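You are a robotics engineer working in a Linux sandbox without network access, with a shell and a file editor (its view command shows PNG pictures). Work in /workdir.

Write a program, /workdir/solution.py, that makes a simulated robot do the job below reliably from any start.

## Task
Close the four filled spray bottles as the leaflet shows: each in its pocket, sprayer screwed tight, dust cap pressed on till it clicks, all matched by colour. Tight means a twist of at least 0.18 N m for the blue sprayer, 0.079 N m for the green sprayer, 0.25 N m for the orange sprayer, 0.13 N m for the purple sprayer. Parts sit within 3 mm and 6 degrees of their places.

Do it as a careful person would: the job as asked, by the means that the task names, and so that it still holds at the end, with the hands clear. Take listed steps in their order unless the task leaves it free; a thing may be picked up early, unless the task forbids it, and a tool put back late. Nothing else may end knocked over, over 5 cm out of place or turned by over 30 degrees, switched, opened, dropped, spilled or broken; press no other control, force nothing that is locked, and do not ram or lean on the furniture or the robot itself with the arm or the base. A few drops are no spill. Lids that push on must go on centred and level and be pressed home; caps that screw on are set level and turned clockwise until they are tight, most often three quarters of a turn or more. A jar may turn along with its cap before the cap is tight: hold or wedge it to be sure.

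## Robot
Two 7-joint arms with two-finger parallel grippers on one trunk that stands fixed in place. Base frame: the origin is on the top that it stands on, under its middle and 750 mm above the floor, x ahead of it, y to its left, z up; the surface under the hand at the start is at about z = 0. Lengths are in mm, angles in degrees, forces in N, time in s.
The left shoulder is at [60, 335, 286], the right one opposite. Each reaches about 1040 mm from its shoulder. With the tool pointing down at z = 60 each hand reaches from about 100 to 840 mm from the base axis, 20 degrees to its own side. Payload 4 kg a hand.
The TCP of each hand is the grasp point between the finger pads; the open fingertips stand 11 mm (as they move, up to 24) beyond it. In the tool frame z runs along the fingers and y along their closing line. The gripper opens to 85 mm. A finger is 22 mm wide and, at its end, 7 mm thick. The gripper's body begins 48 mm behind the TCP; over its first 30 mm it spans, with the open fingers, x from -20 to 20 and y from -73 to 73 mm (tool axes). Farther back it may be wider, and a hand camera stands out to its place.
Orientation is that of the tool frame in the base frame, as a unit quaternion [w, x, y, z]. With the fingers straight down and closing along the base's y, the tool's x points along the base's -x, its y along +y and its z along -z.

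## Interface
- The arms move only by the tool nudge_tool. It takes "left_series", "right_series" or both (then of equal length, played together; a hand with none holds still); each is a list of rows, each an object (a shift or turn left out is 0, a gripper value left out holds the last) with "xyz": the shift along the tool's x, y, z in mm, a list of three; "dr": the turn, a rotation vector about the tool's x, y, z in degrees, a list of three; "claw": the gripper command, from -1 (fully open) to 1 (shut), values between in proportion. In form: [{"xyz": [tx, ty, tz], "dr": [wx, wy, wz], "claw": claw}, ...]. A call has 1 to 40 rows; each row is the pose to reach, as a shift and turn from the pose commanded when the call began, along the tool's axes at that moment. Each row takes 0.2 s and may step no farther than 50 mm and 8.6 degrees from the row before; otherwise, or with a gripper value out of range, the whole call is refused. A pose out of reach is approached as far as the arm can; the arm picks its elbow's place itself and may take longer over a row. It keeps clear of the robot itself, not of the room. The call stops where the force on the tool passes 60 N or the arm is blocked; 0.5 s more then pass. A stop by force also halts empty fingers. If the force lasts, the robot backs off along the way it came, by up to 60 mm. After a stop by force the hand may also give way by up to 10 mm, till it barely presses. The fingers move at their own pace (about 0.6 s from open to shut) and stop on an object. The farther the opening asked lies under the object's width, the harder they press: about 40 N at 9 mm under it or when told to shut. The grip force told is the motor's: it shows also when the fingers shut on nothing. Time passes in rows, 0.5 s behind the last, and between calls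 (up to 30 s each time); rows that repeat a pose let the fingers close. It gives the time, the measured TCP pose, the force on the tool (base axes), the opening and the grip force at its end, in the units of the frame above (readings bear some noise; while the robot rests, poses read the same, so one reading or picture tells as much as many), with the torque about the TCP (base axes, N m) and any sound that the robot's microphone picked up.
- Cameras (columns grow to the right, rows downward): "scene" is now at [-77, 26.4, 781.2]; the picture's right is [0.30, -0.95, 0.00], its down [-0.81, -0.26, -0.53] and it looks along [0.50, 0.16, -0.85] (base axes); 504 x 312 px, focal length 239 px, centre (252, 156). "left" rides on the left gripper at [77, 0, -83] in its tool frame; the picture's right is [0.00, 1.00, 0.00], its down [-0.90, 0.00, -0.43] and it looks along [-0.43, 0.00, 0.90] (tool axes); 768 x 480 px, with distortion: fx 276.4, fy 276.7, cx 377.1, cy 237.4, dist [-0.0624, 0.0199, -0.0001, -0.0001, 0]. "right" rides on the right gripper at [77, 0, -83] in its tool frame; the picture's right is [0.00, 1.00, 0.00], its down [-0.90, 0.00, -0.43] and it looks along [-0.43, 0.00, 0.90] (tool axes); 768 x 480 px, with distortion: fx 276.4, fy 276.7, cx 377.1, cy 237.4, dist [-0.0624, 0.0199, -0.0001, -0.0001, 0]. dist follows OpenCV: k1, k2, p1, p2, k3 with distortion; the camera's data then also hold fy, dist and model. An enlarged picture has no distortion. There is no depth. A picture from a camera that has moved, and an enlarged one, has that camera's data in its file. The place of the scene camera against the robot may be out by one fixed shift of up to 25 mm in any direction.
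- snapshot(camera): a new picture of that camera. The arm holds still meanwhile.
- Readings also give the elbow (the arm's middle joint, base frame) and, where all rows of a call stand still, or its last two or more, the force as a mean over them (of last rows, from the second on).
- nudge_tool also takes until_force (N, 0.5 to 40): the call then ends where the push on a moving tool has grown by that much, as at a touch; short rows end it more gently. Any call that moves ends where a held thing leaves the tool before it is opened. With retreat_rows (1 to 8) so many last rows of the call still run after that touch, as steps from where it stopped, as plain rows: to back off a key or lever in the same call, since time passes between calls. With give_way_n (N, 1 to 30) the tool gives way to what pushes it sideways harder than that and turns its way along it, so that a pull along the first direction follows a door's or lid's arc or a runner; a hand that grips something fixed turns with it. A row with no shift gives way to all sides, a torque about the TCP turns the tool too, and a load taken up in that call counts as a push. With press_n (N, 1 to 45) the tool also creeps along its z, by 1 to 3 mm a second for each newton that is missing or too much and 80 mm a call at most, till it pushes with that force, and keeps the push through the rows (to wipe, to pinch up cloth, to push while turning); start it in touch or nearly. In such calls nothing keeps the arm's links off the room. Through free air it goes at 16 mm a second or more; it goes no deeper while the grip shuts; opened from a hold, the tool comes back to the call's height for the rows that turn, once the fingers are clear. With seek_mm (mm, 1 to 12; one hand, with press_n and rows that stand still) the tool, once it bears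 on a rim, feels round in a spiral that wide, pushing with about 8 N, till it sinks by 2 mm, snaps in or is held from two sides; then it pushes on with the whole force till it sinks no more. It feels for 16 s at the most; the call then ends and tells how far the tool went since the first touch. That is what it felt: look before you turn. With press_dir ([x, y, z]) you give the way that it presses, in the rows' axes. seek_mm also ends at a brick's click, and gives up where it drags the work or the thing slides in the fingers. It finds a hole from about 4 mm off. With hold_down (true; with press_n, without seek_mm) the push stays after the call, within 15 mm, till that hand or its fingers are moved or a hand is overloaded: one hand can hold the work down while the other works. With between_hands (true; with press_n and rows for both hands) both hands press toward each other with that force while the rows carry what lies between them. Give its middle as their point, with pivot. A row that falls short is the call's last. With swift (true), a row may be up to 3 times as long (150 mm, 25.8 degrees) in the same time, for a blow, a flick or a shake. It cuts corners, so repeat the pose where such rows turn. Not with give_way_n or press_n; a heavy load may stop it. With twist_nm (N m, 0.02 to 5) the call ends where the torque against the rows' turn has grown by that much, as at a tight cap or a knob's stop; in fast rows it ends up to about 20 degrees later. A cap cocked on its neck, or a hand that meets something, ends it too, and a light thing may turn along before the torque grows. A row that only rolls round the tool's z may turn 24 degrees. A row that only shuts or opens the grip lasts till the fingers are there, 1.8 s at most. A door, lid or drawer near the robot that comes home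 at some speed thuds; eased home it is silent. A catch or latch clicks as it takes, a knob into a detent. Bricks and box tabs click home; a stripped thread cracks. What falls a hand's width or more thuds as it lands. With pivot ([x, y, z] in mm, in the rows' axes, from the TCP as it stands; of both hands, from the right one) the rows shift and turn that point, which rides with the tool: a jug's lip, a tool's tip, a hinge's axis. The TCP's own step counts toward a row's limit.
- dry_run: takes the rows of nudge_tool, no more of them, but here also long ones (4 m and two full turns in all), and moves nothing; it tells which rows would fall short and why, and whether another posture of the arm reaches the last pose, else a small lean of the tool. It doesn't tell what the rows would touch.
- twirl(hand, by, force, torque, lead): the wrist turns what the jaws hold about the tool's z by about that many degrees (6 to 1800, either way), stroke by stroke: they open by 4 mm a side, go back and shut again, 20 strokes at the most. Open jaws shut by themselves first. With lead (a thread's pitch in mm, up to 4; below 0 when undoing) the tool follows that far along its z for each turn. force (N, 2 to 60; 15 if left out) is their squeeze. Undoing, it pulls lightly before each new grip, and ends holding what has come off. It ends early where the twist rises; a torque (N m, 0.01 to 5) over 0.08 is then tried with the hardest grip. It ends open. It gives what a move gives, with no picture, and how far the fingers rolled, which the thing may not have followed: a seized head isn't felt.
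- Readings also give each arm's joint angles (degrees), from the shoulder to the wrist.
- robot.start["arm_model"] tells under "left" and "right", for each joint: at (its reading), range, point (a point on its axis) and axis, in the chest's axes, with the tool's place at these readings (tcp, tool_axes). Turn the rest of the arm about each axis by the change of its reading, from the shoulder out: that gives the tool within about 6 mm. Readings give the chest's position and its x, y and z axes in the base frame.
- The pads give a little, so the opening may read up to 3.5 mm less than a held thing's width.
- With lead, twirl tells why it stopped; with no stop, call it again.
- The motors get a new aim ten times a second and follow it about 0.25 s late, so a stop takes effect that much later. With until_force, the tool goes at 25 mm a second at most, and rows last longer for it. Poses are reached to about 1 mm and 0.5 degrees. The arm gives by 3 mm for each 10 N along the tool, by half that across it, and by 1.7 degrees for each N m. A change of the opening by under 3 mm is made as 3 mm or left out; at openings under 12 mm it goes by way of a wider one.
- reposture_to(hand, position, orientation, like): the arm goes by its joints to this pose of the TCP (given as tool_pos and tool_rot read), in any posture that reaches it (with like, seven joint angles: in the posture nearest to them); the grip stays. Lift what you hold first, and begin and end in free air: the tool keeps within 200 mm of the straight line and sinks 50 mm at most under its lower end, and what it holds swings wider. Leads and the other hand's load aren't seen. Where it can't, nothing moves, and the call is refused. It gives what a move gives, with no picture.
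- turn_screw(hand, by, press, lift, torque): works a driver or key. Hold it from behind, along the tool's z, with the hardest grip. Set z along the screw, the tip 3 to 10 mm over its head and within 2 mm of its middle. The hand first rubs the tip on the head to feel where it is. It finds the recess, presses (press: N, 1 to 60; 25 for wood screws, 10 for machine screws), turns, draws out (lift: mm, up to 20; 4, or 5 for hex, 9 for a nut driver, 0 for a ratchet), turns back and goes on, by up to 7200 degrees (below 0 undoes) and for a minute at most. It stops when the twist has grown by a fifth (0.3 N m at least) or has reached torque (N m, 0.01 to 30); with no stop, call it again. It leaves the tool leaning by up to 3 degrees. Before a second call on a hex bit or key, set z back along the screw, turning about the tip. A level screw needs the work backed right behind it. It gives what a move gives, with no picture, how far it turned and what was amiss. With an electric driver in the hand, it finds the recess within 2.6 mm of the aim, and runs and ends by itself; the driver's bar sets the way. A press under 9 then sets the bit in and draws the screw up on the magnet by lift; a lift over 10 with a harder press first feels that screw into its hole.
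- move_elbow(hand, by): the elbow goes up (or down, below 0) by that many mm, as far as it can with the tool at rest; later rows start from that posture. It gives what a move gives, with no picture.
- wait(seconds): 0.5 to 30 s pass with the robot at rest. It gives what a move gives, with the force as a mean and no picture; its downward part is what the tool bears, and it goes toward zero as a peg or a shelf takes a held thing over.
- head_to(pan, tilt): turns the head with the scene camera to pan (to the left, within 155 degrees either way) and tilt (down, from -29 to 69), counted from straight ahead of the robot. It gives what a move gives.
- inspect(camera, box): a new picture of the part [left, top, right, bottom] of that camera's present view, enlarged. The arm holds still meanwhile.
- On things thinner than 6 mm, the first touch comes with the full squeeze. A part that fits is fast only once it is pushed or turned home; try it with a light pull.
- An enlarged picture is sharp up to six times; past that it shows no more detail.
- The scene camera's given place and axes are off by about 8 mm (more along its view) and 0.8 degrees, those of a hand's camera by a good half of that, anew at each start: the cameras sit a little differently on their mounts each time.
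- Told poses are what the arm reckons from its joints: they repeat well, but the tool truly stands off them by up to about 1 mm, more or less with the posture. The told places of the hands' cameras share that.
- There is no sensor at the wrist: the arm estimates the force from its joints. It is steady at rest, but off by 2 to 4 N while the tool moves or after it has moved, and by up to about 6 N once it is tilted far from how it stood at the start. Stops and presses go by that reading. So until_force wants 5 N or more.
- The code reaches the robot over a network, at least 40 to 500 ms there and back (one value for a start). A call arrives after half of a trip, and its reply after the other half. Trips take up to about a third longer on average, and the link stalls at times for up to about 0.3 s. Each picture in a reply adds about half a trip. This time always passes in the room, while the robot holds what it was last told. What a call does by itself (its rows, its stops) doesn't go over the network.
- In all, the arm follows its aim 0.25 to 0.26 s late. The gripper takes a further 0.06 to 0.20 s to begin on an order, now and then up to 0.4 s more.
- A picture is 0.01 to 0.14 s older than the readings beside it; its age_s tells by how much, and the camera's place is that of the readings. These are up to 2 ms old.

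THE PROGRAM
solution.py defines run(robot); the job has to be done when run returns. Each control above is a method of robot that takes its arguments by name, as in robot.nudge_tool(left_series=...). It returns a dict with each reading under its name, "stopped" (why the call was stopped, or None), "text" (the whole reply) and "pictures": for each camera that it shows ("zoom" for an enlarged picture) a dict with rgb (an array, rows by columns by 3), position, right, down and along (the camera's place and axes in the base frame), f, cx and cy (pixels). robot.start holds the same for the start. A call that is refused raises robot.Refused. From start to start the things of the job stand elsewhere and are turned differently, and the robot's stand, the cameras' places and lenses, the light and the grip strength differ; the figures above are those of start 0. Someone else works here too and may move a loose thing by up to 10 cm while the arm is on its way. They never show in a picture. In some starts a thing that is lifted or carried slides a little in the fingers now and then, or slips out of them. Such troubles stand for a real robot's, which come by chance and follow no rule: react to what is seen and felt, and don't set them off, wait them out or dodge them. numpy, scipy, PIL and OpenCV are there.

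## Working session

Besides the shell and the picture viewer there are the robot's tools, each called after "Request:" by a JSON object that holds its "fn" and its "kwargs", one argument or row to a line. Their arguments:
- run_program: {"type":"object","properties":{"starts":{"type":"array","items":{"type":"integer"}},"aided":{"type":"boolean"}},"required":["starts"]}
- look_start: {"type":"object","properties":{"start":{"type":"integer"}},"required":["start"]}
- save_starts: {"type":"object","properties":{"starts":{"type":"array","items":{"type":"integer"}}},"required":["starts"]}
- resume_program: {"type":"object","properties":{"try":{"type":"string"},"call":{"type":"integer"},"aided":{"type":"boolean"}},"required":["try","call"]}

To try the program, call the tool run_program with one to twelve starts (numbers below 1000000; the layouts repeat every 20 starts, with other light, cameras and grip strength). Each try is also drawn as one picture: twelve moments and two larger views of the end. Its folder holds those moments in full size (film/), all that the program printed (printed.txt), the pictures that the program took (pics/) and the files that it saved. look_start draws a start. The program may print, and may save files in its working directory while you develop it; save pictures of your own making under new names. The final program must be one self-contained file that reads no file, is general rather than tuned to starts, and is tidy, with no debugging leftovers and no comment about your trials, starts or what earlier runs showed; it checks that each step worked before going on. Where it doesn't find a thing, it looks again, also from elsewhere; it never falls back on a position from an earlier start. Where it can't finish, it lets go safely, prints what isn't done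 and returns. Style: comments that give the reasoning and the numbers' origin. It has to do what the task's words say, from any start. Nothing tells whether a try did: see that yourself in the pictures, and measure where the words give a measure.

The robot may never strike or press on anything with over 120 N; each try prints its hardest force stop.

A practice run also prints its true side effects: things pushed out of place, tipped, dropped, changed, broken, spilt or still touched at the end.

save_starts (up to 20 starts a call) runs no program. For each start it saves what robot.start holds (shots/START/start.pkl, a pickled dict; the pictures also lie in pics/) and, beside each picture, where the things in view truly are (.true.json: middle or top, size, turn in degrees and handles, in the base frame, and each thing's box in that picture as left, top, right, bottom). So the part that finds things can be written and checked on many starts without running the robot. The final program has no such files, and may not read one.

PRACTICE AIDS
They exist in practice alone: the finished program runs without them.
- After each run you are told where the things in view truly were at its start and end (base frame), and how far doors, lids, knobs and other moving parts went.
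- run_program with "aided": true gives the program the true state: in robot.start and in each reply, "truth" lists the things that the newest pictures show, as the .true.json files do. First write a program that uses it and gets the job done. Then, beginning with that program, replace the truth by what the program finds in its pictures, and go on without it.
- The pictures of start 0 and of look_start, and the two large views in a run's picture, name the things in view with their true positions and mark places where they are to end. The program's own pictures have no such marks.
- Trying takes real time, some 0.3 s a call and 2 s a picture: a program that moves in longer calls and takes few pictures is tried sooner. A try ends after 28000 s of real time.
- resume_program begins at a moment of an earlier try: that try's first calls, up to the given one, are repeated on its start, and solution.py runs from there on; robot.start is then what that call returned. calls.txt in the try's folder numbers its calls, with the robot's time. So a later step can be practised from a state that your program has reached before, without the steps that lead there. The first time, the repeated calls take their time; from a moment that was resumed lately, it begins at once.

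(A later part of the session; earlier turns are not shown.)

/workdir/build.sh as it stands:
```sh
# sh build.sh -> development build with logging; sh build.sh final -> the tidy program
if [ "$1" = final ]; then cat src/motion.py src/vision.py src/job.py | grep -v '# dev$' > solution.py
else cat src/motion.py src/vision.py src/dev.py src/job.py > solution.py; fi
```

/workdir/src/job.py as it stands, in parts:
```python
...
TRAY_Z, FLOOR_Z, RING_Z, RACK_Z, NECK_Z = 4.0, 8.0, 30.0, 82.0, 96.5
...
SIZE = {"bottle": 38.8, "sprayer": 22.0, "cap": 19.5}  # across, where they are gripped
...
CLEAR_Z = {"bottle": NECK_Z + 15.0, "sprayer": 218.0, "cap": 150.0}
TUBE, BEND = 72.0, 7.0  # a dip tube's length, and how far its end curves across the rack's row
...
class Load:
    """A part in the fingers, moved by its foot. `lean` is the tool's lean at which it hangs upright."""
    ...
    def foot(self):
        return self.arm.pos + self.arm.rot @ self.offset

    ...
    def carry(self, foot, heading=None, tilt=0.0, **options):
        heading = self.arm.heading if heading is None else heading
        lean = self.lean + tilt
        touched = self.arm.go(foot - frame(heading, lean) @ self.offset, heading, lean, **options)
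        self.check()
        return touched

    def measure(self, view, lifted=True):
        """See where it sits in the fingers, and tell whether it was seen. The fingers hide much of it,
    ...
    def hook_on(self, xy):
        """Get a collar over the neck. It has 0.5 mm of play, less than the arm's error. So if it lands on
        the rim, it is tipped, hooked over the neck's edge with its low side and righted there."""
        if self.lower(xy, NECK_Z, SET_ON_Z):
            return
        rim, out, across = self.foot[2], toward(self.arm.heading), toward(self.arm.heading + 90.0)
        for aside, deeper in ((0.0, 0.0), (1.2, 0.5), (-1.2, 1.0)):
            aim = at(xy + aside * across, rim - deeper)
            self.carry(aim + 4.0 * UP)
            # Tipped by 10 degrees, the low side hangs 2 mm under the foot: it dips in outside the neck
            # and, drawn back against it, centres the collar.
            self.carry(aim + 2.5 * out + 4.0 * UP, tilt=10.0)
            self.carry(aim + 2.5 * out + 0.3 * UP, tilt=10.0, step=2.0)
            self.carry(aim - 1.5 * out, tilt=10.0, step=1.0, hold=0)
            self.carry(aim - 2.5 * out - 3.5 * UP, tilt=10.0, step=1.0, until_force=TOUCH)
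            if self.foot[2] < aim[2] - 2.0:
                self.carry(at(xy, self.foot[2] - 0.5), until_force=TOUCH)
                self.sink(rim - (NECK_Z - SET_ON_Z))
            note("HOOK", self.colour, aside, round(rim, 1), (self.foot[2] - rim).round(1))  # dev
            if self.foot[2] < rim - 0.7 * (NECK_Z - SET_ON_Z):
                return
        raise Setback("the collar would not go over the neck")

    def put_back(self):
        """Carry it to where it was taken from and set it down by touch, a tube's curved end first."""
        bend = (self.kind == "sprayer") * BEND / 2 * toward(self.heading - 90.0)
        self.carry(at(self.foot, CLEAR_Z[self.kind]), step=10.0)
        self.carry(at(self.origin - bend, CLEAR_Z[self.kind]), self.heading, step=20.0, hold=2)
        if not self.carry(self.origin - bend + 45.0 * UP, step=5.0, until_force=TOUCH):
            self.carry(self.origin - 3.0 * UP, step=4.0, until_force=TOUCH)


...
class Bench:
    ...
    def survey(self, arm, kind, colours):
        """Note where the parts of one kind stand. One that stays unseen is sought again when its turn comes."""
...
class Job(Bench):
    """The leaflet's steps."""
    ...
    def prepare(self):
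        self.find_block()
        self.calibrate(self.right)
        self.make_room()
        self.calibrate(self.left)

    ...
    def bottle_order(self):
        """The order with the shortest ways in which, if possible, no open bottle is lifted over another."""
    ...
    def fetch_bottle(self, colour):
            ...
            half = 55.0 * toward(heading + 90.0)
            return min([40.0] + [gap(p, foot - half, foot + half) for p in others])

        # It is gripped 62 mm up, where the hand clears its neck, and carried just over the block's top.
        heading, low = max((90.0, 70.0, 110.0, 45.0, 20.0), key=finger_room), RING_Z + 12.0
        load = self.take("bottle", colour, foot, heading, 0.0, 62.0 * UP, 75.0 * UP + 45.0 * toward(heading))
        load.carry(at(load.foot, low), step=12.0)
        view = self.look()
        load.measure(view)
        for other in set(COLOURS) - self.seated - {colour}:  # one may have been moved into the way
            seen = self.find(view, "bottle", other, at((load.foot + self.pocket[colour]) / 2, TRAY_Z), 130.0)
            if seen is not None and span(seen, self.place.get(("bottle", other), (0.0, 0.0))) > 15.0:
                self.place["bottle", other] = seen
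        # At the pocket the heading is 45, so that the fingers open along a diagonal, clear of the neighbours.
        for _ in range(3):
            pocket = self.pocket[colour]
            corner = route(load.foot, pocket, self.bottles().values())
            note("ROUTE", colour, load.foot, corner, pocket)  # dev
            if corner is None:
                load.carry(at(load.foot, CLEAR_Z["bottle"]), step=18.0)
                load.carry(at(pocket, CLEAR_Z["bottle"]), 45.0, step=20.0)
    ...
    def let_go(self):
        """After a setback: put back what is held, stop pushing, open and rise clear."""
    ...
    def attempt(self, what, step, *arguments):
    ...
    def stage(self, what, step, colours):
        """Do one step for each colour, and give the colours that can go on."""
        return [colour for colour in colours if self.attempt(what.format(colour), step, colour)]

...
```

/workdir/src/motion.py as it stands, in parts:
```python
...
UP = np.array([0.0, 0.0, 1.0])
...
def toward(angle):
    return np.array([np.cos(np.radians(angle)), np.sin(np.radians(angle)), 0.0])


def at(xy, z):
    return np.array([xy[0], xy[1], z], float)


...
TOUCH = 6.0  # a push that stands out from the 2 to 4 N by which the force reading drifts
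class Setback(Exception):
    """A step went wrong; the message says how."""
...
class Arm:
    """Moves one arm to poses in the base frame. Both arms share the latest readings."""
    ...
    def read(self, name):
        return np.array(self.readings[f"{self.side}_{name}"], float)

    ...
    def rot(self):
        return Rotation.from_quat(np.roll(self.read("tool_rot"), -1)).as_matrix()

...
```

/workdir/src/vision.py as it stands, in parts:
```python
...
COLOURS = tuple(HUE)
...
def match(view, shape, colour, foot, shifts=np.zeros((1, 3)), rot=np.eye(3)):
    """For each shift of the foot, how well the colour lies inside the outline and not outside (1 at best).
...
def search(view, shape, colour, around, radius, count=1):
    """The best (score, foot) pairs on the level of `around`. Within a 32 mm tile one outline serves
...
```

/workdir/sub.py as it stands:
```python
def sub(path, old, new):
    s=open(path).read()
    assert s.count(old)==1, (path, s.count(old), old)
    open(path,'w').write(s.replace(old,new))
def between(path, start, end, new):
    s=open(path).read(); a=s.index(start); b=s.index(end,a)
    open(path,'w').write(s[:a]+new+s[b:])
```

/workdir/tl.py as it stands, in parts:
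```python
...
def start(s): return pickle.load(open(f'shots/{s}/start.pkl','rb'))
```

```bash
cd /workdir; python3 - <<'E'
from sub import sub
sub('src/job.py','''        for aside, deeper in ((0.0, 0.0), (1.2, 0.5), (-1.2, 1.0)):
            aim = at(xy + aside * across, rim - deeper)
            self.carry(aim + 4.0 * UP)
            # Tipped by 10 degrees, the low side hangs 2 mm under the foot: it dips in outside the neck
            # and, drawn back against it, centres the collar.
            self.carry(aim + 2.5 * out + 4.0 * UP, tilt=10.0)
            self.carry(aim + 2.5 * out + 0.3 * UP, tilt=10.0, step=2.0)
            self.carry(aim - 1.5 * out, tilt=10.0, step=1.0, hold=0)
            self.carry(aim - 2.5 * out - 3.5 * UP, tilt=10.0, step=1.0, until_force=TOUCH)
''','''        # That makes up for about 1 mm across and 2 mm along the pull; further tries widen both.
        for aside, wider in ((0.0, 0.0), (1.4, 1.5), (-1.4, 1.5), (0.0, 2.0), (2.8, 1.5), (-2.8, 1.5)):
            aim = at(xy + aside * across, rim)
            outside, inside = aim + (2.5 + wider / 2) * out, aim - (1.5 + wider) * out
            self.carry(aim + 4.0 * UP)
            # Tipped by 10 degrees, the low side hangs 2 mm under the foot: it dips in outside the neck
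            # and, drawn back against it, centres the collar.
            self.carry(outside + 4.0 * UP, tilt=10.0)
            self.carry(outside + 0.3 * UP, tilt=10.0, step=2.0)
            self.carry(inside, tilt=10.0, step=1.0, hold=0)
            self.carry(inside - out - 3.5 * UP, tilt=10.0, step=1.0, until_force=TOUCH)
''')
sub('src/job.py','''        bend = (self.kind == "sprayer") * BEND / 2 * toward(self.heading - 90.0)
        self.carry(at(self.foot, CLEAR_Z[self.kind]), step=10.0)
        self.carry(at(self.origin - bend, CLEAR_Z[self.kind]), self.heading, step=20.0, hold=2)
        if not self.carry(self.origin - bend + 45.0 * UP, step=5.0, until_force=TOUCH):
            self.carry(self.origin - 3.0 * UP, step=4.0, until_force=TOUCH)
''','''        if np.linalg.norm(self.foot - self.origin) > 45.0:  # else it has only just been lifted
            bend = (self.kind == "sprayer") * BEND / 2 * toward(self.heading - 90.0)
            self.carry(at(self.foot, CLEAR_Z[self.kind]), step=10.0)
            self.carry(at(self.origin - bend, CLEAR_Z[self.kind]), self.heading, step=20.0, hold=2)
            if self.carry(self.origin - bend + 45.0 * UP, step=5.0, until_force=TOUCH):
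                return
        self.carry(self.origin - 3.0 * UP, step=4.0, until_force=TOUCH)
''')
sub('src/job.py','''        load.measure(view)
        for other in set(COLOURS)''','''        load.measure(view)
        # If it slid, it would meet the block, and the fingers hold its shoulder weakly: take it anew.
        if load.foot[2] < low - 6.0 or abs(arm.width - SIZE["bottle"]) > 3.0:
            raise Setback("it slid in the fingers")
        for other in set(COLOURS)''')
E
cat > src/x_hook.py <<'E'

def run(robot):
    arm = Arm(robot, "left", dict(robot.start, snapped=False))
    xy = np.array(XY)
    load = Load(arm, "sprayer", "green", xy, LEAN)
    load.offset = arm.rot.T @ (xy - arm.pos)
    load.hook_on(xy)
    print(open('log.txt').read())
XY=(259.7,182.5,95.6); LEAN=0.0
E
cat src/motion.py src/vision.py src/dev.py src/job.py src/x_hook.py > solution.py; grep -B12 -A3 "HOOK blue 0.0 95.8" runs/025_start67/log.txt | cut -c1-170
```

```text
PIC 45 near_sprayer_blue
INHAND sprayer blue True (np.float64(-0.3), np.float64(0.0), np.float64(0.96)) 0.96 [ 0.2  0.1 -0. ] err [-0.3  0.5 -0.5]
FIND bottle blue [339.6 309.2   8. ] 0.94 err [-0.4  1.2  0.2]
  [358] l n3  [341.2, 309.6, 127.4] h-5 l-0 j [-14, 15, -21, 131, 9, 35, -9] F [0.3, -0.5, 0.0] Tz 0.03 w 22.1 38.8 ey 362 
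  [359] l n3  [340.3, 309.0, 126.2] h-5 l0 j [-13, 16, -21, 130, 10, 36, -10] F [1.4, -0.5, 0.7] Tz 0.11 w 22.1 38.7 ey 361 
  [361] l n9 {'until_force': 6} [340.8, 308.7, 123.2] h-5 l0 j [-13, 16, -21, 130, 10, 35, -10] F [0.2, -0.2, 0.3] Tz -0.03 w 22.1 38.7 ey 362 ['TOUCH']
HOP sprayer blue [-0.75  0.1   0.01] 95.8
  [362] l n2  [340.6, 308.5, 127.1] h-5 l-0 j [-13, 15, -21, 131, 10, 35, -10] F [0.5, 0.9, -1.2] Tz -0.05 w 22.1 38.6 ey 360 
  [364] l n3  [348.0, 308.5, 127.7] h-5 l10 j [-12, 22, -20, 121, 9, 49, -9] F [-2.0, 0.1, -0.2] Tz 0.16 w 22.1 39.1 ey 368 
  [365] l n4  [348.3, 308.8, 122.7] h-5 l10 j [-11, 23, -20, 121, 10, 48, -10] F [-0.2, -0.4, 1.0] Tz -0.01 w 22.1 39.1 ey 368 
  [367] l n5  [344.7, 308.6, 122.7] h-5 l10 j [-11, 23, -20, 122, 10, 48, -10] F [1.4, 0.6, 2.5] Tz 0.04 w 22.1 38.5 ey 367 
  [369] l n5 {'until_force': 6} [343.0, 309.5, 121.7] h-5 l10 j [-11, 23, -20, 122, 10, 47, -10] F [1.2, -0.7, -0.7] Tz 0.05 w 22.1 38.6 ey 367 ['TOUCH']
HOOK blue 0.0 95.8 [2.7 0.4 0.1] [-0.9 -0.1  0.1] [-2.7  0.6 -0.9] -0.9
  [371] l n3  [341.6, 310.1, 127.3] h-5 l0 j [-13, 15, -20, 130, 9, 36, -9] F [0.3, -0.1, -1.5] Tz -0.09 w 22.1 38.8 ey 361 
  [372] l n3  [348.0, 309.2, 125.3] h-5 l10 j [-11, 22, -20, 121, 9, 48, -10] F [-1.5, -0.3, 0.9] Tz -0.03 w 22.1 38.4 ey 366 
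  [374] l n3  [347.7, 309.1, 122.8] h-5 l10 j [-11, 23, -20, 121, 10, 48, -10] F [-0.3, 0.0, 0.8] Tz 0.04 w 22.1 38.6 ey 367 
```

Request:
{"fn": "resume_program", "kwargs": {
  "try": "028_start114",
  "call": 190,
  "aided": true
}}

```text
start 114: the program ran to its end; ended at 406 s after 10 calls; force stops 0; side effects: spilled 37 ml or g; batch green sprayer is still touched; something was spilt; picture: runs/032_start114/film.png
truly, at the start (base frame, mm): fresh cleaner bottle middle [229.0, 56.0, 48.0], turned -1.0 degrees; mint cleaner bottle middle [327.0, 55.0, 48.0], turned 39.0 degrees; orange cleaner bottle middle [228.0, -4.0, 48.0], turned 79.0 degrees; lavender cleaner bottle middle [326.0, -5.0, 48.0], turned 119.0 degrees; blue sprayer middle [195.0, 411.0, 57.0], turned -94.0 degrees; blue dust cap middle [149.0, 464.0, 96.0], turned -4.0 degrees; green sprayer middle [295.0, 404.0, 57.0], turned -94.0 degrees; green dust cap middle [198.0, 461.0, 96.0], turned -4.0 degrees; orange sprayer middle [145.0, 414.0, 57.0], turned -94.0 degrees; orange dust cap middle [248.0, 458.0, 96.0], turned -4.0 degrees; purple sprayer middle [245.0, 408.0, 57.0], turned -94.0 degrees; purple dust cap middle [298.0, 454.0, 96.0], turned -4.0 degrees; green sprayer button middle [295.0, 404.0, 114.0], slid to -0.0 (shut 0.0, open 6.0); purple sprayer button middle [245.0, 408.0, 114.0], slid to -0.0 (shut 0.0, open 6.0); blue sprayer button middle [195.0, 411.0, 114.0], slid to -0.0 (shut 0.0, open 6.0); capping leaflet middle [538.0, 215.0, 133.0], turned -93.0 degrees
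truly, at the end (base frame, mm): fresh cleaner bottle middle [259.0, 257.0, 52.0], turned -46.0 degrees; mint cleaner bottle middle [260.0, 182.0, 52.0], turned -3.0 degrees; orange cleaner bottle middle [156.0, 231.0, 49.0], turned 134.0 degrees; lavender cleaner bottle middle [184.0, 181.0, 52.0], turned 68.0 degrees; green sprayer middle [260.0, 182.0, 64.0], turned -127.0 degrees; orange sprayer middle [145.0, 414.0, 57.0], turned -94.0 degrees; orange dust cap middle [248.0, 458.0, 96.0], turned -4.0 degrees; purple sprayer middle [245.0, 408.0, 57.0], turned -94.0 degrees; purple dust cap middle [298.0, 454.0, 96.0], turned -4.0 degrees; green sprayer button middle [260.0, 182.0, 121.0], slid to -0.0 (shut 0.0, open 6.0); capping block middle [221.0, 219.0, 15.0], turned -90.0 degrees; filled bottle tray middle [278.0, 26.0, 6.0], turned -91.0 degrees; dust cap middle [372.0, -277.0, 112.0], turned -70.0 degrees; dust cap middle [295.0, -248.0, 112.0], turned 40.0 degrees; white spray button middle [372.0, -277.0, 113.0], slid to -0.0 (shut 0.0, open 6.0); black spray button middle [295.0, -248.0, 113.0], slid to -0.0 (shut 0.0, open 6.0)
truly, parts that move: green sprayer button slides from 0 (shut) to 6 (open) mm: -0 at the start, -0 to -0 on the way, -0 at the end; purple sprayer button slides from 0 (shut) to 6 (open) mm: -0 at the start, -0 to -0 on the way, -0 at the end; blue sprayer button slides from 0 (shut) to 6 (open) mm: -0 at the start, -0 to -0 on the way, -0 at the end; white spray button slides from 0 (shut) to 6 (open) mm: -0 at the start, -0 to -0 on the way, -0 at the end; black spray button slides from 0 (shut) to 6 (open) mm: -0 at the start, -0 to -0 on the way, -0 at the end
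  [390] l n3  [261.0, 181.5, 126.3] h-38 l-0 j [-4, 16, -47, 135, 21, 35, -23] F [-3.7, 1.1, -1.2] Tz 0.03 w 21.9 35.6 ey 344 
  [392] l n3  [261.8, 182.0, 127.1] h-38 l0 j [-4, 17, -48, 135, 21, 36, -22] F [-4.1, 0.1, -0.7] Tz 0.03 w 21.9 36.2 ey 347 
  [394] l n9 {'until_force': 6.0} [261.4, 181.6, 122.9] h-38 l0 j [-3, 17, -47, 135, 22, 35, -23] F [-3.8, 0.7, 0.7] Tz 0.0 w 21.9 36.1 ey 344 ['TOUCH']
HOP sprayer green 95.8
  [395] l n2  [261.0, 181.7, 126.4] h-38 l-0 j [-4, 16, -47, 135, 21, 35, -23] F [-4.0, 1.1, -0.8] Tz 0.06 w 21.9 35.9 ey 344 
  [397] l n3  [267.5, 177.6, 126.6] h-37 l10 j [2, 24, -45, 126, 21, 49, -24] F [-4.6, 4.7, -1.3] Tz -0.05 w 21.9 35.1 ey 333 
  [398] l n4  [267.4, 177.5, 122.6] h-38 l10 j [2, 25, -45, 126, 22, 48, -24] F [-4.0, 3.6, 0.4] Tz 0.0 w 21.9 36.2 ey 332 
  [400] l n5  [264.0, 178.7, 122.6] h-37 l10 j [2, 25, -45, 126, 22, 48, -25] F [-2.4, 2.9, 0.1] Tz 0.05 w 21.9 36.0 ey 330 
  [403] l n6 {'until_force': 6.0} [263.0, 180.3, 118.1] h-38 l10 j [2, 25, -44, 127, 22, 47, -24] F [-0.9, 3.7, 1.0] Tz 0.13 w 21.9 35.7 ey 332 
  [404] l n3 {'until_force': 6.0} [261.4, 182.5, 118.7] h-38 l-0 j [-2, 18, -46, 136, 23, 33, -24] F [-2.5, 0.7, 0.4] Tz 0.12 w 21.9 35.8 ey 342 
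  [406] l n5 {'until_force': 6.0} [260.7, 181.8, 115.9] h-38 l-0 j [-2, 18, -45, 136, 23, 33, -24] F [-3.8, 2.3, 1.9] Tz 0.07 w 21.9 35.6 ey 341 ['TOUCH']
HOOK green 0.0 95.8 -7.0
```

```bash
cd /workdir; cat tw3.py; cd runs; python3 - <<'E'
import re,glob,numpy as np
T={"blue":0.18,"green":0.079,"orange":0.25,"purple":0.13}
for f in sorted(glob.glob('028_start*/log.txt')):
    cur={}
    out=[]
    for l in open(f):
        if l.startswith('TWIST'):
            p=l.split(); cur.setdefault(p[1],[]).append(float(p[3]))
        if l.startswith('TIGHT'):
            p=l.split(); c=p[1]
            out.append(f"{c[0]} n{len(cur[c])} {p[2]}"+(" "+str(cur[c][-6:]) if c=='orange' else ''))
            cur[c]=[]
    print(f[4:12],' | '.join(sorted(out)))
E
```

```text
import re,glob,sys,collections,numpy as np
for col in sys.argv[2:]:
  for d in sorted(glob.glob(sys.argv[1]+'_*')):
    y0=None; tw=None; out=[]; side=''; b0=None
    for l in open(d+'/log.txt'):
        m=re.search(r'\] ([lr]) n.* w (\S+) (\S+)',l)
        if m: side=m.group(1); gf=m.group(3)
        m=re.match(r'TWIST (\w+) (\S+) (\S+) \[(.*?)\]',l)
        if m and m.group(1)==col: tw=(float(m.group(2)),float(m.group(3)),np.hypot(*[float(x) for x in m.group(4).split()][:2]),side,gf)
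        m=re.match(r'YAW (\w+) \((.*), (\d+)\) (\S+) .* by (\S+)',l)
        if m and m.group(1)==col and m.group(4)!='None':
            a=float(m.group(4))
            if y0 is None: y0=a; continue
            if tw: out.append((f"{tw[3]}{tw[4]} " if not out else '')+f"{tw[0]:g}:F{tw[2]:.0f}/{tw[1]*100:.0f}/{(a-y0)%360-90:.0f}/{'-' if b0 is None else round((b0-float(m.group(5))+180)%360-180)}"); tw=None; b0=float(m.group(5))
        if l.startswith('TIGHT '+col) or l.startswith('SETBACK the '+col+' sprayer sc'): break
    print(d[-2:],col[:2],' '.join(out))
start111 b n12 0.35 | g n6 0.35 | o n11 0.48 [0.5, 0.35, 0.42, 0.29, 0.53, 0.68] | p n5 0.35
start112 b n11 0.39 | g n7 0.28 | o n8 0.49 [0.34, 0.31, 0.4, 0.34, 0.58, 0.64] | p n10 0.4
start113 b n10 0.41 | g n9 0.34 | o n10 0.5 [0.26, 0.37, 0.43, 0.38, 0.57, 0.62] | p n10 0.35
start114 b n12 0.32 | g n5 0.29 | p n7 0.34
start115 b n12 0.39 | g n6 0.33 | o n10 0.47 [0.48, 0.33, 0.23, 0.41, 0.72, 0.52] | p n5 0.37
start116 b n12 0.38 | g n7 0.3 | o n10 0.46 [0.31, 0.27, 0.44, 0.5, 0.48, 0.41] | p n10 0.36
start117 b n7 0.4 | g n4 0.31 | o n12 0.43 [0.23, 0.39, 0.41, 0.55, 0.35, 0.38] | p n6 0.35
start119 b n12 0.36 | g n4 0.35 | o n12 0.36 [0.18, 0.4, 0.43, 0.31, 0.31, 0.38] | p n12 0.31
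start120 b n12 0.45 | g n7 0.3 | o n12 0.46 [0.4, 0.46, 0.37, 0.32, 0.56, 0.58] | p n11 0.37
start121 b n12 0.4 | g n6 0.29 | o n10 0.47 [0.37, 0.39, 0.33, 0.36, 0.59, 0.58] | p n4 0.4
start123 b n12 0.37 | g n6 0.36 | o n12 0.35 [0.22, 0.16, 0.14, 0.43, 0.39, 0.44] | p n12 0.27
start125 b n11 0.38 | g n7 0.3 | o n10 0.46 [0.33, 0.18, 0.29, 0.33, 0.53, 0.71] | p n12 0.31
```

```bash
cd /workdir/runs; python3 - <<'E'
import re,glob,numpy as np
T={"blue":0.18,"green":0.079,"orange":0.25,"purple":0.13}
# replay the early exit on aided logs: true angle when it would have fired vs final
for f in sorted(glob.glob('02[456]_start*/log.txt')):
    L=open(f).read().split('\n'); seq={}
    for i,l in enumerate(L):
        if l.startswith('TWIST'):
            p=l.split(); c=p[1]
            y=next((x for x in L[i+1:i+3] if x.startswith('YAW')),None)
            m=y and re.search(r'\) (\S+) \[',y)
            try: a=float(m.group(1))
            except: a=np.nan
            seq.setdefault(c,[]).append((p[2:5],a))
    if f.startswith('026_start82'): print(list(seq.items())[0])
    break
print([l for l in open('026_start82/log.txt') if l.startswith(('TWIST','YAW'))][:6])
E
```

```text
['YAW green ([340.0, 183.0, 52.0], 0) 125.0 None by 6.0\n', 'TWIST green 6.0 0.13 [ 3.6 -2.7 28.5] off 11.1 z 126.1\n', 'YAW green ([338.0, 186.0, 53.0], 6) 215.0 None by -101.0\n', 'TWIST green 6.7 0.27 [ 5.8 -3.9 28.2] off 12.6 z 126.3\n', 'YAW green ([337.0, 186.0, 54.0], 7) 215.0 None by -107.0\n', 'TWIST green 7.4 0.36 [ 7.1 -5.2 31. ] off 14.0 z 126.1\n']
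```

```bash
cd /workdir/runs; python3 ../tw3.py 026 orange blue; python3 ../tw3.py 025 orange
```

```text
82 or r33.5 6:F4/23/-15/- 6.7:F7/7/-14/6 7.4:F8/14/-9/2 8.1:F8/28/-5/2 8.8:F11/32/0/2 9.5:F13/33/1/1 9.5:F16/36/0/2 9.1:F16/34/1/1 8.7:F16/37/0/2 8.3:F17/55/0/2 7.9:F17/48/0/2 7.5:F15/42/0/2
84 or r41.7 6:F4/31/-14/- 6.7:F7/4/-13/6 7.4:F8/16/-10/2 8.1:F10/30/-6/2 8.8:F10/26/-2/2 9.5:F12/37/0/1 9.5:F15/47/0/2 9.1:F14/20/0/1 8.7:F14/42/-1/2 8.3:F12/52/-1/2 8.3:F14/42/-1/2 8.3:F13/28/-1/2
86 or r44.2 6:F4/5/-17/- 6.7:F6/21/-12/2 7.4:F7/15/-8/2 8.1:F10/27/-3/1 8.8:F12/20/-1/2 8.8:F15/8/-1/2 8.4:F14/1/-2/2 8:F14/21/-1/1 8:F13/40/-2/3 8:F13/58/-1/5 8:F12/50/0/1 8:F12/24/-1/2
88 or r37.5 6:F7/10/-13/- 6.7:F7/13/-13/7 7.4:F8/16/-9/2 8.1:F11/43/-6/2 8.8:F12/34/-3/1 8.8:F16/23/-2/2 8.4:F16/23/-2/1 8:F15/48/-1/1 7.6:F17/48/1/1 7.2:F17/47/1/2 6.8:F17/66/0/3 6.4:F18/59/1/2
89 or r38.8 6:F5/17/-15/- 6.7:F7/26/-14/5 7.4:F9/26/-11/2 8.1:F11/37/-8/1 8.1:F11/40/-5/1 8.1:F13/30/-2/1 8.1:F14/32/1/1 8.1:F18/25/0/2 7.7:F17/41/0/1 7.3:F16/59/0/1 6.9:F18/61/1/1 6.5:F20/48/1/1
90 or r41.1 6:F4/13/-16/- 6.7:F6/7/-15/6 7.4:F6/22/-11/3 8.1:F7/31/-10/6 8.8:F7/40/-6/2 9.5:F9/32/0/1 9.5:F11/47/1/1 9.5:F14/44/0/2 9.1:F14/41/0/1 8.7:F15/55/0/1 8.3:F15/78/1/0 7.9:F15/61/0/1
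91 or r35.4 6:F3/-3/-14/- 6.7:F5/17/-13/5 7.4:F4/-8/-12/6 8.1:F5/46/-10/5 8.8:F6/36/-7/2 9.5:F8/32/-2/1 9.5:F9/46/0/1 9.5:F9/34/0/2 9.5:F11/39/0/0 9.5:F11/57/0/0 9.5:F11/43/0/0 9.5:F12/34/0/0
98 or r45.9 6:F3/15/-15/- 6.7:F4/4/-16/7 7.4:F6/25/-12/2 8.1:F6/42/-7/2 8.8:F9/47/-4/2 9.5:F11/38/-1/2 9.5:F11/51/-1/2 9.5:F12/31/-1/2 9.5:F12/29/-2/2 9.5:F12/52/-2/2 9.5:F12/58/-2/2 9.5:F11/49/-2/1
82 bl r33.5 6:F8/9/-11/- 6.7:F9/19/-9/4 7.4:F8/26/-4/2 8.1:F11/34/-1/3 8.1:F10/45/-1/4 8.8:F11/37/0/1 8.9:F9/32/0/1 8.9:F6/35/0/1 8.9:F5/36/0/1 8.9:F3/41/0/1 8.9:F4/36/0/4 8.9:F5/51/0/6
84 bl r42.1 6:F7/14/-9/- 6.7:F7/3/-6/3 7.4:F8/14/0/1 8.1:F11/27/1/3 8.1:F11/41/0/2 8.8:F10/9/0/1 8.9:F7/24/1/0 8.9:F7/30/0/1 8.9:F5/19/1/0 8.9:F3/14/0/1 8.9:F2/27/0/2 8.9:F0/38/1/5
86 bl r43.4 6:F4/7/-10/- 6.7:F6/6/-10/7 7.4:F6/22/-4/1 8.1:F9/40/1/1 8.8:F11/32/0/2 8.9:F11/22/0/1 8.9:F11/23/0/1 8.9:F9/20/1/1 8.9:F7/24/1/2 8.9:F6/21/1/2 8.9:F6/29/1/2 8.9:F5/42/1/4
88 bl l37.8 6:F5/19/-10/- 6.7:F6/11/-10/5 7.4:F4/28/-5/2 8.1:F5/19/0/2 8.8:F6/28/0/2 8.9:F7/26/1/1 8.9:F6/23/0/1 8.9:F6/23/1/1 8.9:F4/32/1/5 8.9:F6/45/1/6 8.9:F7/34/1/7 8.9:F5/40/1/7
89 bl l38.9 6:F5/9/-11/- 6.7:F9/16/-7/2 7.4:F11/24/-1/1 7.4:F10/36/0/3 8.1:F9/34/0/6 8.8:F8/47/0/6 8.9:F7/33/0/1 8.9:F5/26/0/1 8.9:F5/23/0/1 8.9:F4/35/1/4 8.9:F6/47/0/7 8.9:F8/28/0/6
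90 bl r40.9 6:F5/32/-10/- 6.7:F5/31/-10/6 7.4:F8/30/-4/1 8.1:F10/53/0/1 8.8:F11/48/0/1 8.9:F12/48/1/0 8.9:F11/36/1/1 8.9:F8/43/1/1 8.9:F9/45/0/1 8.9:F7/57/0/1 8.9:F6/45/1/1 8.9:F9/55/1/3
91 bl r35.8 6:F7/23/-8/- 6.7:F6/20/-8/4 7.4:F7/33/-4/3 8.1:F6/24/0/1 8.8:F7/29/0/0 8.9:F8/32/0/2 8.9:F7/35/0/1 8.9:F6/44/0/2 8.9:F5/15/0/2 8.9:F5/42/0/2 8.9:F5/28/1/3 8.9:F5/31/0/7
98 bl r45.9 6:F7/20/-10/- 6.7:F10/32/-6/2 7.4:F10/39/0/1 8.1:F11/41/0/2 8.8:F11/32/1/1 8.9:F8/24/1/1 8.9:F7/38/1/1 8.9:F6/40/0/1 8.9:F4/49/0/1 8.9:F2/34/1/0 8.9:F2/24/0/5 8.9:F3/35/1/5
60 or r35.3 5:F6/19/-15/- 6:F6/22/-14/4 7:F8/25/-14/4 7.5:F8/31/-11/2 8:F11/37/-8/1 8.5:F12/36/-6/1 9:F14/42/-2/1 9.5:F18/62/0/0 10:F21/53/0/0
61 or r34.7 5:F3/5/-15/- 6:F3/6/-15/5 7:F4/29/-14/4 7.5:F4/21/-11/2 8:F6/18/-9/2 8.5:F8/24/-6/2 9:F9/34/-4/2 9.5:F11/41/1/1 10:F13/40/0/2 10.5:F15/34/0/2 11:F16/34/0/1 11.5:F18/22/0/0
63 or r36.7 5:F3/21/-15/- 6:F5/11/-15/6 7:F5/36/-13/4 7.5:F6/26/-12/4 8:F7/28/-8/2 8.5:F9/27/-5/2 9:F11/47/-1/2 9.5:F12/70/0/2 10:F13/49/0/2 10.5:F17/49/0/1 11:F19/45/-1/1 11.5:F21/55/-1/0
65 or r38.3 5:F3/14/-14/- 6:F5/10/-15/6 7:F5/17/-14/5 7.5:F5/20/-10/2 8:F9/31/-7/2 8.5:F9/27/-4/2 9:F11/36/0/1 9.5:F11/53/-1/3 10:F14/45/-1/2 10.5:F15/19/-1/2 11:F14/20/0/1 11.5:F15/29/0/2
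67 or r38.9 5:F3/9/-15/- 6:F4/4/-15/6 7:F6/9/-13/4 7.5:F8/19/-9/2 8:F10/36/-6/2 8.5:F13/30/-3/1 9:F15/29/0/2 9.5:F16/37/0/2 10:F20/35/1/1
69 or r44.1 5:F4/17/-15/- 6:F5/14/-14/4 7:F8/9/-11/2 7.5:F9/25/-8/2 8:F12/35/-6/1 8.5:F12/25/-6/2 9:F14/12/-2/1 9.5:F16/23/0/2 10:F18/28/0/0
73 or r43.8 5:F2/-11/-15/- 6:F4/14/-15/5 7:F8/26/-13/4 7.5:F10/19/-10/2 8:F10/24/-7/1 8.5:F12/28/-4/2 9:F13/37/0/1 9.5:F16/54/0/3 10:F20/32/0/2 10.5:F23/20/0/2
78 or r37.7 5:F4/12/-16/- 6:F5/19/-16/5 7:F5/34/-15/5 7.5:F7/33/-12/2 8:F7/21/-9/2 8.5:F9/23/-6/1 9:F11/43/-2/1 9.5:F12/59/-1/2 10:F15/46/0/0 10.5:F18/35/-1/1
```

```bash
cd /workdir; cat > src/x_bot.py <<'E'

def run(robot):
    job = Job(robot)
    job.prepare()
    job.survey(job.right, "bottle", COLOURS)
    print(job.stage("the {} bottle into its pocket", job.seat_bottle, job.bottle_order()))
    L = open('log.txt').read().split('\n')
    for i, l in enumerate(L):
        if l.startswith('SETBACK'):
            print('\n'.join(x[:150] for x in L[i - 4:i + 6]))
E
cat src/motion.py src/vision.py src/dev.py src/job.py src/x_bot.py > solution.py
```

```text
(no output)
```

Request:
{"fn": "run_program", "kwargs": {
  "starts": [114]
}}

```text
start 114: the program ran to its end; ended at 232 s after 116 calls; force stops 0; side effects: none; picture: runs/033_start114/film.png
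truly, at the start (base frame, mm): fresh cleaner bottle middle [229.0, 56.0, 48.0], turned -1.0 degrees; mint cleaner bottle middle [327.0, 55.0, 48.0], turned 39.0 degrees; orange cleaner bottle middle [228.0, -4.0, 48.0], turned 79.0 degrees; lavender cleaner bottle middle [326.0, -5.0, 48.0], turned 119.0 degrees; blue sprayer middle [195.0, 411.0, 57.0], turned -94.0 degrees; blue dust cap middle [149.0, 464.0, 96.0], turned -4.0 degrees; green sprayer middle [295.0, 404.0, 57.0], turned -94.0 degrees; green dust cap middle [198.0, 461.0, 96.0], turned -4.0 degrees; orange sprayer middle [145.0, 414.0, 57.0], turned -94.0 degrees; orange dust cap middle [248.0, 458.0, 96.0], turned -4.0 degrees; purple sprayer middle [245.0, 408.0, 57.0], turned -94.0 degrees; purple dust cap middle [298.0, 454.0, 96.0], turned -4.0 degrees; green sprayer button middle [295.0, 404.0, 114.0], slid to -0.0 (shut 0.0, open 6.0); purple sprayer button middle [245.0, 408.0, 114.0], slid to -0.0 (shut 0.0, open 6.0); blue sprayer button middle [195.0, 411.0, 114.0], slid to -0.0 (shut 0.0, open 6.0); capping leaflet middle [538.0, 215.0, 133.0], turned -93.0 degrees
truly, at the end (base frame, mm): fresh cleaner bottle middle [257.0, 257.0, 52.0], turned -46.0 degrees; mint cleaner bottle middle [257.0, 182.0, 52.0], turned -5.0 degrees; orange cleaner bottle middle [182.0, 257.0, 52.0], turned 33.0 degrees; lavender cleaner bottle middle [182.0, 182.0, 52.0], turned 74.0 degrees; blue sprayer middle [195.0, 411.0, 57.0], turned -94.0 degrees; blue dust cap middle [149.0, 464.0, 96.0], turned -4.0 degrees; green sprayer middle [295.0, 404.0, 57.0], turned -94.0 degrees; green dust cap middle [198.0, 461.0, 96.0], turned -4.0 degrees; orange sprayer middle [145.0, 414.0, 57.0], turned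 -94.0 degrees; orange dust cap middle [248.0, 458.0, 96.0], turned -4.0 degrees; purple sprayer middle [245.0, 408.0, 57.0], turned -94.0 degrees; purple dust cap middle [298.0, 454.0, 96.0], turned -4.0 degrees; capping block middle [219.0, 219.0, 15.0], turned -90.0 degrees; blue sprayer button middle [195.0, 411.0, 114.0], slid to -0.0 (shut 0.0, open 6.0); purple sprayer button middle [245.0, 408.0, 114.0], slid to -0.0 (shut 0.0, open 6.0); orange sprayer button middle [145.0, 414.0, 114.0], slid to -0.0 (shut 0.0, open 6.0)
truly, parts that move: green sprayer button slides from 0 (shut) to 6 (open) mm: -0 at the start, -0 to -0 on the way, -0 at the end; purple sprayer button slides from 0 (shut) to 6 (open) mm: -0 at the start, -0 to -0 on the way, -0 at the end; blue sprayer button slides from 0 (shut) to 6 (open) mm: -0 at the start, -0 to -0 on the way, -0 at the end; orange sprayer button slides from 0 (shut) to 6 (open) mm: -0 at the start, -0 to -0 on the way, -0 at the end; black spray button slides from 0 (shut) to 6 (open) mm: -0 at the start, -0 to -0 on the way, -0 at the end; white spray button slides from 0 (shut) to 6 (open) mm: -0 at the start, -0 to -0 on the way, -0 at the end
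['blue', 'orange', 'green', 'purple']
```

```bash
cd /workdir; cat > src/x_bot.py <<'E'

def run(robot):
    job = Job(robot)
    arm = job.active = job.right
    job.mount["right"] = np.array([-0.28, 2.93, 0.68, 0.31, 0.1, 0.0]); job.gain["right"] = np.array([1.14, 1.09, 1.1])
    job.pocket = {c: at(p, RING_Z) for c, p in dict(blue=(258.65,256.57), green=(258.7,181.5), orange=(183.62,256.33), purple=(183.7,181.4)).items()}
    job.seated = {"blue", "green"}
    job.place["bottle", "purple"] = np.array([326.3, -7.4, 4.0])
    load = job.load = Load(arm, "bottle", "orange", np.array([228.2, -5.5, 4.0]), 0.0)
    load.offset = arm.rot.T @ (np.array([228.36, -5.49, 17.78]) - arm.pos)
    job.let_go()
    print(job.attempt("orange", job.seat_bottle, "orange"))
    print('\n'.join(x[:150] for x in open('log.txt').read().split('\n')))
E
cat src/motion.py src/vision.py src/dev.py src/job.py src/x_bot.py > solution.py
```

```text
(no output)
```

Request:
{"fn": "resume_program", "kwargs": {
  "try": "028_start114",
  "call": 89
}}

```text
start 114: the program ran to its end; ended at 230 s after 26 calls; force stops 0; side effects: none; picture: runs/034_start114/film.png
truly, at the start (base frame, mm): fresh cleaner bottle middle [229.0, 56.0, 48.0], turned -1.0 degrees; mint cleaner bottle middle [327.0, 55.0, 48.0], turned 39.0 degrees; orange cleaner bottle middle [228.0, -4.0, 48.0], turned 79.0 degrees; lavender cleaner bottle middle [326.0, -5.0, 48.0], turned 119.0 degrees; blue sprayer middle [195.0, 411.0, 57.0], turned -94.0 degrees; blue dust cap middle [149.0, 464.0, 96.0], turned -4.0 degrees; green sprayer middle [295.0, 404.0, 57.0], turned -94.0 degrees; green dust cap middle [198.0, 461.0, 96.0], turned -4.0 degrees; orange sprayer middle [145.0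, 414.0, 57.0], turned -94.0 degrees; orange dust cap middle [248.0, 458.0, 96.0], turned -4.0 degrees; purple sprayer middle [245.0, 408.0, 57.0], turned -94.0 degrees; purple dust cap middle [298.0, 454.0, 96.0], turned -4.0 degrees; green sprayer button middle [295.0, 404.0, 114.0], slid to -0.0 (shut 0.0, open 6.0); purple sprayer button middle [245.0, 408.0, 114.0], slid to -0.0 (shut 0.0, open 6.0); blue sprayer button middle [195.0, 411.0, 114.0], slid to -0.0 (shut 0.0, open 6.0); capping leaflet middle [538.0, 215.0, 133.0], turned -93.0 degrees
truly, at the end (base frame, mm): fresh cleaner bottle middle [259.0, 257.0, 52.0], turned -46.0 degrees; mint cleaner bottle middle [259.0, 182.0, 52.0], turned -2.0 degrees; orange cleaner bottle middle [183.0, 256.0, 52.0], turned 31.0 degrees; lavender cleaner bottle middle [326.0, -5.0, 48.0], turned 119.0 degrees; blue sprayer middle [195.0, 411.0, 57.0], turned -94.0 degrees; blue dust cap middle [149.0, 464.0, 96.0], turned -4.0 degrees; green sprayer middle [295.0, 404.0, 57.0], turned -94.0 degrees; green dust cap middle [198.0, 461.0, 96.0], turned -4.0 degrees; orange sprayer middle [145.0, 414.0, 57.0], turned -94.0 degrees; orange dust cap middle [248.0, 458.0, 96.0], turned -4.0 degrees; purple sprayer middle [245.0, 408.0, 57.0], turned -94.0 degrees; purple dust cap middle [298.0, 454.0, 96.0], turned -4.0 degrees; blue sprayer button middle [195.0, 411.0, 114.0], slid to -0.0 (shut 0.0, open 6.0); purple sprayer button middle [245.0, 408.0, 114.0], slid to -0.0 (shut 0.0, open 6.0); capping block middle [221.0, 219.0, 15.0], turned -90.0 degrees; orange sprayer button middle [145.0, 414.0, 114.0], slid to -0.0 (shut 0.0, open 6.0)
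truly, parts that move: green sprayer button slides from 0 (shut) to 6 (open) mm: -0 at the start, -0 to -0 on the way, -0 at the end; purple sprayer button slides from 0 (shut) to 6 (open) mm: -0 at the start, -0 to -0 on the way, -0 at the end; blue sprayer button slides from 0 (shut) to 6 (open) mm: -0 at the start, -0 to -0 on the way, -0 at the end; black spray button slides from 0 (shut) to 6 (open) mm: -0 at the start, -0 to -0 on the way, -0 at the end; white spray button slides from 0 (shut) to 6 (open) mm: -0 at the start, -0 to -0 on the way, -0 at the end; orange sprayer button slides from 0 (shut) to 6 (open) mm: -0 at the start, -0 to -0 on the way, -0 at the end
 64, 54] F [0.9, 1.7, 2.6] Tz 0.04 w 85.2 0.1 ey -123 
PIC 2 look_from
FIND bottle orange [228.8 -11.    0. ] 0.94 err [nan nan nan]
FIND bottle orange [227.8  -7.7   4. ] 0.93 err [nan nan nan]
FIND bottle orange [226.9  -4.5   8. ] 0.92 err [nan nan nan]
FIND bottle orange [221.7  13.5  30. ] 0.69 err [nan nan nan]
RELOCATED bottle orange (array([227.58,  -4.01,   8.  ]), array([226.9 ,  -4.45,   8.  ])) [nan nan nan]
  [200] r n6  [227.0, 41.4, 200.4] h90 l0 j [82, 20, 22, 104, -9, 58, 34] F [-0.7, 3.1, 1.0] Tz 0.07 w 56.1 0.1 ey -183 
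  [202] r n4  [228.4, 40.7, 144.6] h90 l-0 j [80, 25, 20, 109, -11, 48, 35] F [-1.4, 2.2, 1.1] Tz 0.1 w 56.1 0.0 ey -153 
PIC 3 take
FIND bottle orange [227.3  -5.    8. ] 0.91 err [nan nan nan]
  [205] r n4  [226.2, -4.8, 130.5] h90 l-0 j [79, 22, 21, 117, -12, 42, 39] F [0.4, 1.5, 0.8] Tz 0.03 w 56.1 0.0 ey -172 
  [208] r n8 {'until_force': 8.0} [227.3, -5.3, 70.0] h90 l0 j [74, 30, 16, 121, -16, 32, 44] F [0.0, 1.8, 2.6] Tz 0.01 w 56.1 0.1 ey -127 
  [210] r n1  [227.5, -5.1, 70.2] h90 l0 j [74, 30, 16, 121, -16, 32, 44] F [0.0, 2.0, 2.5] Tz 0.01 w 38.1 35.7 ey -127 
PIC 4 take
INHAND bottle orange False 0.82 [-0.   0.3 -0. ] err [nan nan nan]
  [213] r n4  [227.5, -5.1, 104.1] h90 l0 j [76, 26, 18, 119, -13, 38, 41] F [0.4, 0.4, 0.5] Tz 0.0 w 38.1 35.4 ey -153 
PIC 5 fetch_bottle
INHAND bottle orange True 0.84 [-0.3 -0.2  0. ] err [nan nan nan]
FIND bottle purple
ROUTE orange [227.37  -5.18  41.9 ] [205.49 125.57  35.95] [183.62 256.33  30.  ]
  [218] r n17  [183.2, 255.9, 103.4] h45 l-0 j [92, 52, 30, 69, -25, 66, -17] F [0.4, 1.1, 1.4] Tz -0.01 w 37.5 35.1 ey 2 
PIC 6 fetch_bottle
INHAND bottle orange True 0.91 [-0.1  0.3  4.6] err [nan nan nan]
RING orange [183.1 254.9  30. ] 0.66 [-0.5 -1.4  0. ]
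  [220] r n3  [183.1, 255.8, 101.0] h45 l0 j [92, 52, 30, 69, -25, 66, -17] F [0.1, 1.6, 1.5] Tz 0.06 w 37.5 35.0 ey 3 
  [224] r n17 {'until_force': 6.0} [182.5, 255.6, 77.4] h45 l0 j [92, 54, 30, 70, -26, 63, -16] F [-0.1, 0.9, 2.6] Tz 0.13 w 37.5 35.3 ey 11 ['TOUCH']
HOP bottle orange 10.6
  [226] r n1  [182.6, 255.6, 77.4] h45 l0 j [92, 53, 30, 71, -27, 63, -15] F [0.0, 0.7, 1.5] Tz 0.12 w 54.0 0.0 ey 10 
  [227] r n3  [182.8, 255.5, 137.8] h45 l-0 j [92, 49, 30, 67, -24, 70, -17] F [-0.1, 1.3, 1.7] Tz 0.04 w 54.0 0.0 ey -9 
  [229] r n3  [207.6, 279.7, 149.8] h45 l0 j [88, 53, 30, 56, -24, 76, -18] F [0.4, 0.6, 2.1] Tz 0.0 w 54.0 0.1 ey 7 
PIC 7 confirm
FIND bottle orange [182.5 255.    8. ] 0.99 err [nan nan nan]
```

```bash
cd /workdir; python3 - <<'E'
import json,re,glob,numpy as np
lay=json.load(open('lay.json'))
print(type(lay), list(lay)[:3] if isinstance(lay,dict) else len(lay))
x=lay['14'] if isinstance(lay,dict) else lay[14]
print(str(x)[:900])
E
ls shots | head -30
```

```text
<class 'dict'> ['0', '1', '2']
{'block': [187.75, 255.25], 'byaw': -0.3744768867228256, 'rack': [221.80481058710754, 434.34967976676535], 'ryaw': -4.0, 'bottles': [[229.0, 56.0], [327.0, 55.0], [228.0, -4.0], [326.0, -5.0]]}
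0
1
10
11
12
13
14
15
16
17
18
19
2
3
4
5
6
7
8
9
```

```bash
cd /workdir; python3 - <<'E'
import json,re,glob,numpy as np
lay=json.load(open('lay.json'))
C=['blue','green','orange','purple']
for f in sorted(glob.glob('runs/02[3-8]_start*/log.txt')):
    s=int(re.search(r'start(\d+)',f).group(1)); x=lay[str(s%20)]
    L=open(f).read().split('\n'); out=[]
    first={}
    for l in L:
        m=re.match(r'FIND (bottle|sprayer|cap) (\w+) \[(.*?)\]',l)
        if m:
            first.setdefault((m.group(1),m.group(2)),[]).append(np.array([float(v) for v in m.group(3).split()]))
    b=[np.linalg.norm(first['bottle',c][0][:2]-x['bottles'][i]) for i,c in enumerate(C) if ('bottle',c) in first]
    sp=[first[k][0][:2] for k in first if k[0]!='bottle' and k[0]=='sprayer']; cp=[v[:2] for k in first if k[0]=='cap' for v in first[k][:1]]
    r=np.linalg.norm(np.mean(sp+cp,0)-x['rack']) if len(sp)==4 and len(cp)==4 else np.nan
    m=next((re.search(r'right \[.*?\] \[(.*?)\]',l) for l in L if l.startswith('CALIB') and 'right' in l),None)
    bl=np.array([float(v) for v in m.group(1).split()])[:2]-x['block'] if m else None
    print(f[5:17], np.round(b), round(r,1), None if bl is None else bl.round())
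E
```

```text
023_start0/l [] 0.9 None
023_start12/ [] 1.4 None
023_start15/ [] 1.0 None
023_start17/ [] 0.4 None
023_start2/l [] 0.4 None
023_start4/l [] 0.9 None
023_start7/l [] 0.6 None
023_start9/l [] 0.8 None
024_start40/ [2. 2. 2. 2.] nan [-11. -11.]
024_start41/ [1. 1. 1. 0.] nan [31.  9.]
024_start42/ [1. 1. 2. 1.] nan [  30. -121.]
024_start44/ [3. 3. 4. 4.] nan [-33.  27.]
024_start46/ [1. 0. 2. 1.] nan [-29. -36.]
024_start49/ [1. 2. 2. 2.] nan [0. 9.]
024_start50/ [1. 0. 2. 1.] nan [  5. -11.]
024_start51/ [1. 0. 1. 0.] nan [-16. -44.]
024_start52/ [0. 1. 1. 1.] nan [-4. 47.]
024_start55/ [1. 1. 1. 1.] nan [-45. -34.]
024_start57/ [0. 1. 1. 1.] nan [-48.  35.]
024_start58/ [1. 1. 2. 1.] nan [-35.  16.]
025_start60/ [3. 2. 3. 3.] 0.5 [-11. -13.]
025_start61/ [1. 1. 1. 1.] 0.9 [32.  8.]
025_start63/ [1. 1. 1. 1.] 1.6 [12. -6.]
025_start65/ [0. 1. 2. 1.] 0.7 [ 11. -13.]
025_start67/ [3. 2. 4. 3.] 0.7 [  2. -34.]
025_start69/ [1. 2. 1. 2.] nan [ 2. 10.]
025_start73/ [1. 1. 2. 1.] 0.7 [-94.  72.]
025_start78/ [2. 1. 3. 3.] nan [-35.  15.]
026_start82/ [2. 1. 2. 2.] 0.5 [  29. -120.]
026_start84/ [0. 0. 1. 1.] 1.3 [-34.  29.]
026_start86/ [0. 1. 1. 1.] 1.2 [-29. -36.]
026_start88/ [1. 2. 3. 2.] 0.9 [-2. -4.]
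026_start89/ [0. 1. 0. 0.] 1.1 [-0. 10.]
026_start90/ [2. 1. 3. 2.] 0.3 [  4. -12.]
026_start91/ [1. 1. 1. 1.] nan [-16. -44.]
026_start98/ [1. 1. 0. 1.] 0.3 [-34.  17.]
027_start11/ [] nan None
027_start2/l [] nan None
027_start4/l [] nan None
027_start9/l [] nan None
028_start111 [2. 1. 2. 1.] 0.2 [-17. -44.]
028_start112 [2. 2. 3. 2.] 0.8 [-4. 46.]
028_start113 [1. 1. 2. 2.] 0.8 [-93.  72.]
028_start114 [1. 2. 2. 2.] nan [ 14. -36.]
028_start115 [0. 1. 1. 1.] 0.5 [-45. -35.]
028_start116 [1. 1. 0. 0.] 0.9 [ -58. -166.]
028_start117 [1. 1. 1. 1.] 0.6 [-47.  35.]
028_start119 [2. 1. 2. 1.] 0.9 [ -71. -182.]
028_start120 [3. 2. 3. 3.] 0.3 [-11. -13.]
028_start121 [1. 2. 3. 2.] 0.5 [32.  7.]
028_start123 [1. 0. 2. 1.] 0.3 [13. -6.]
028_start125 [0. 1. 2. 1.] 0.7 [ 11. -13.]
```

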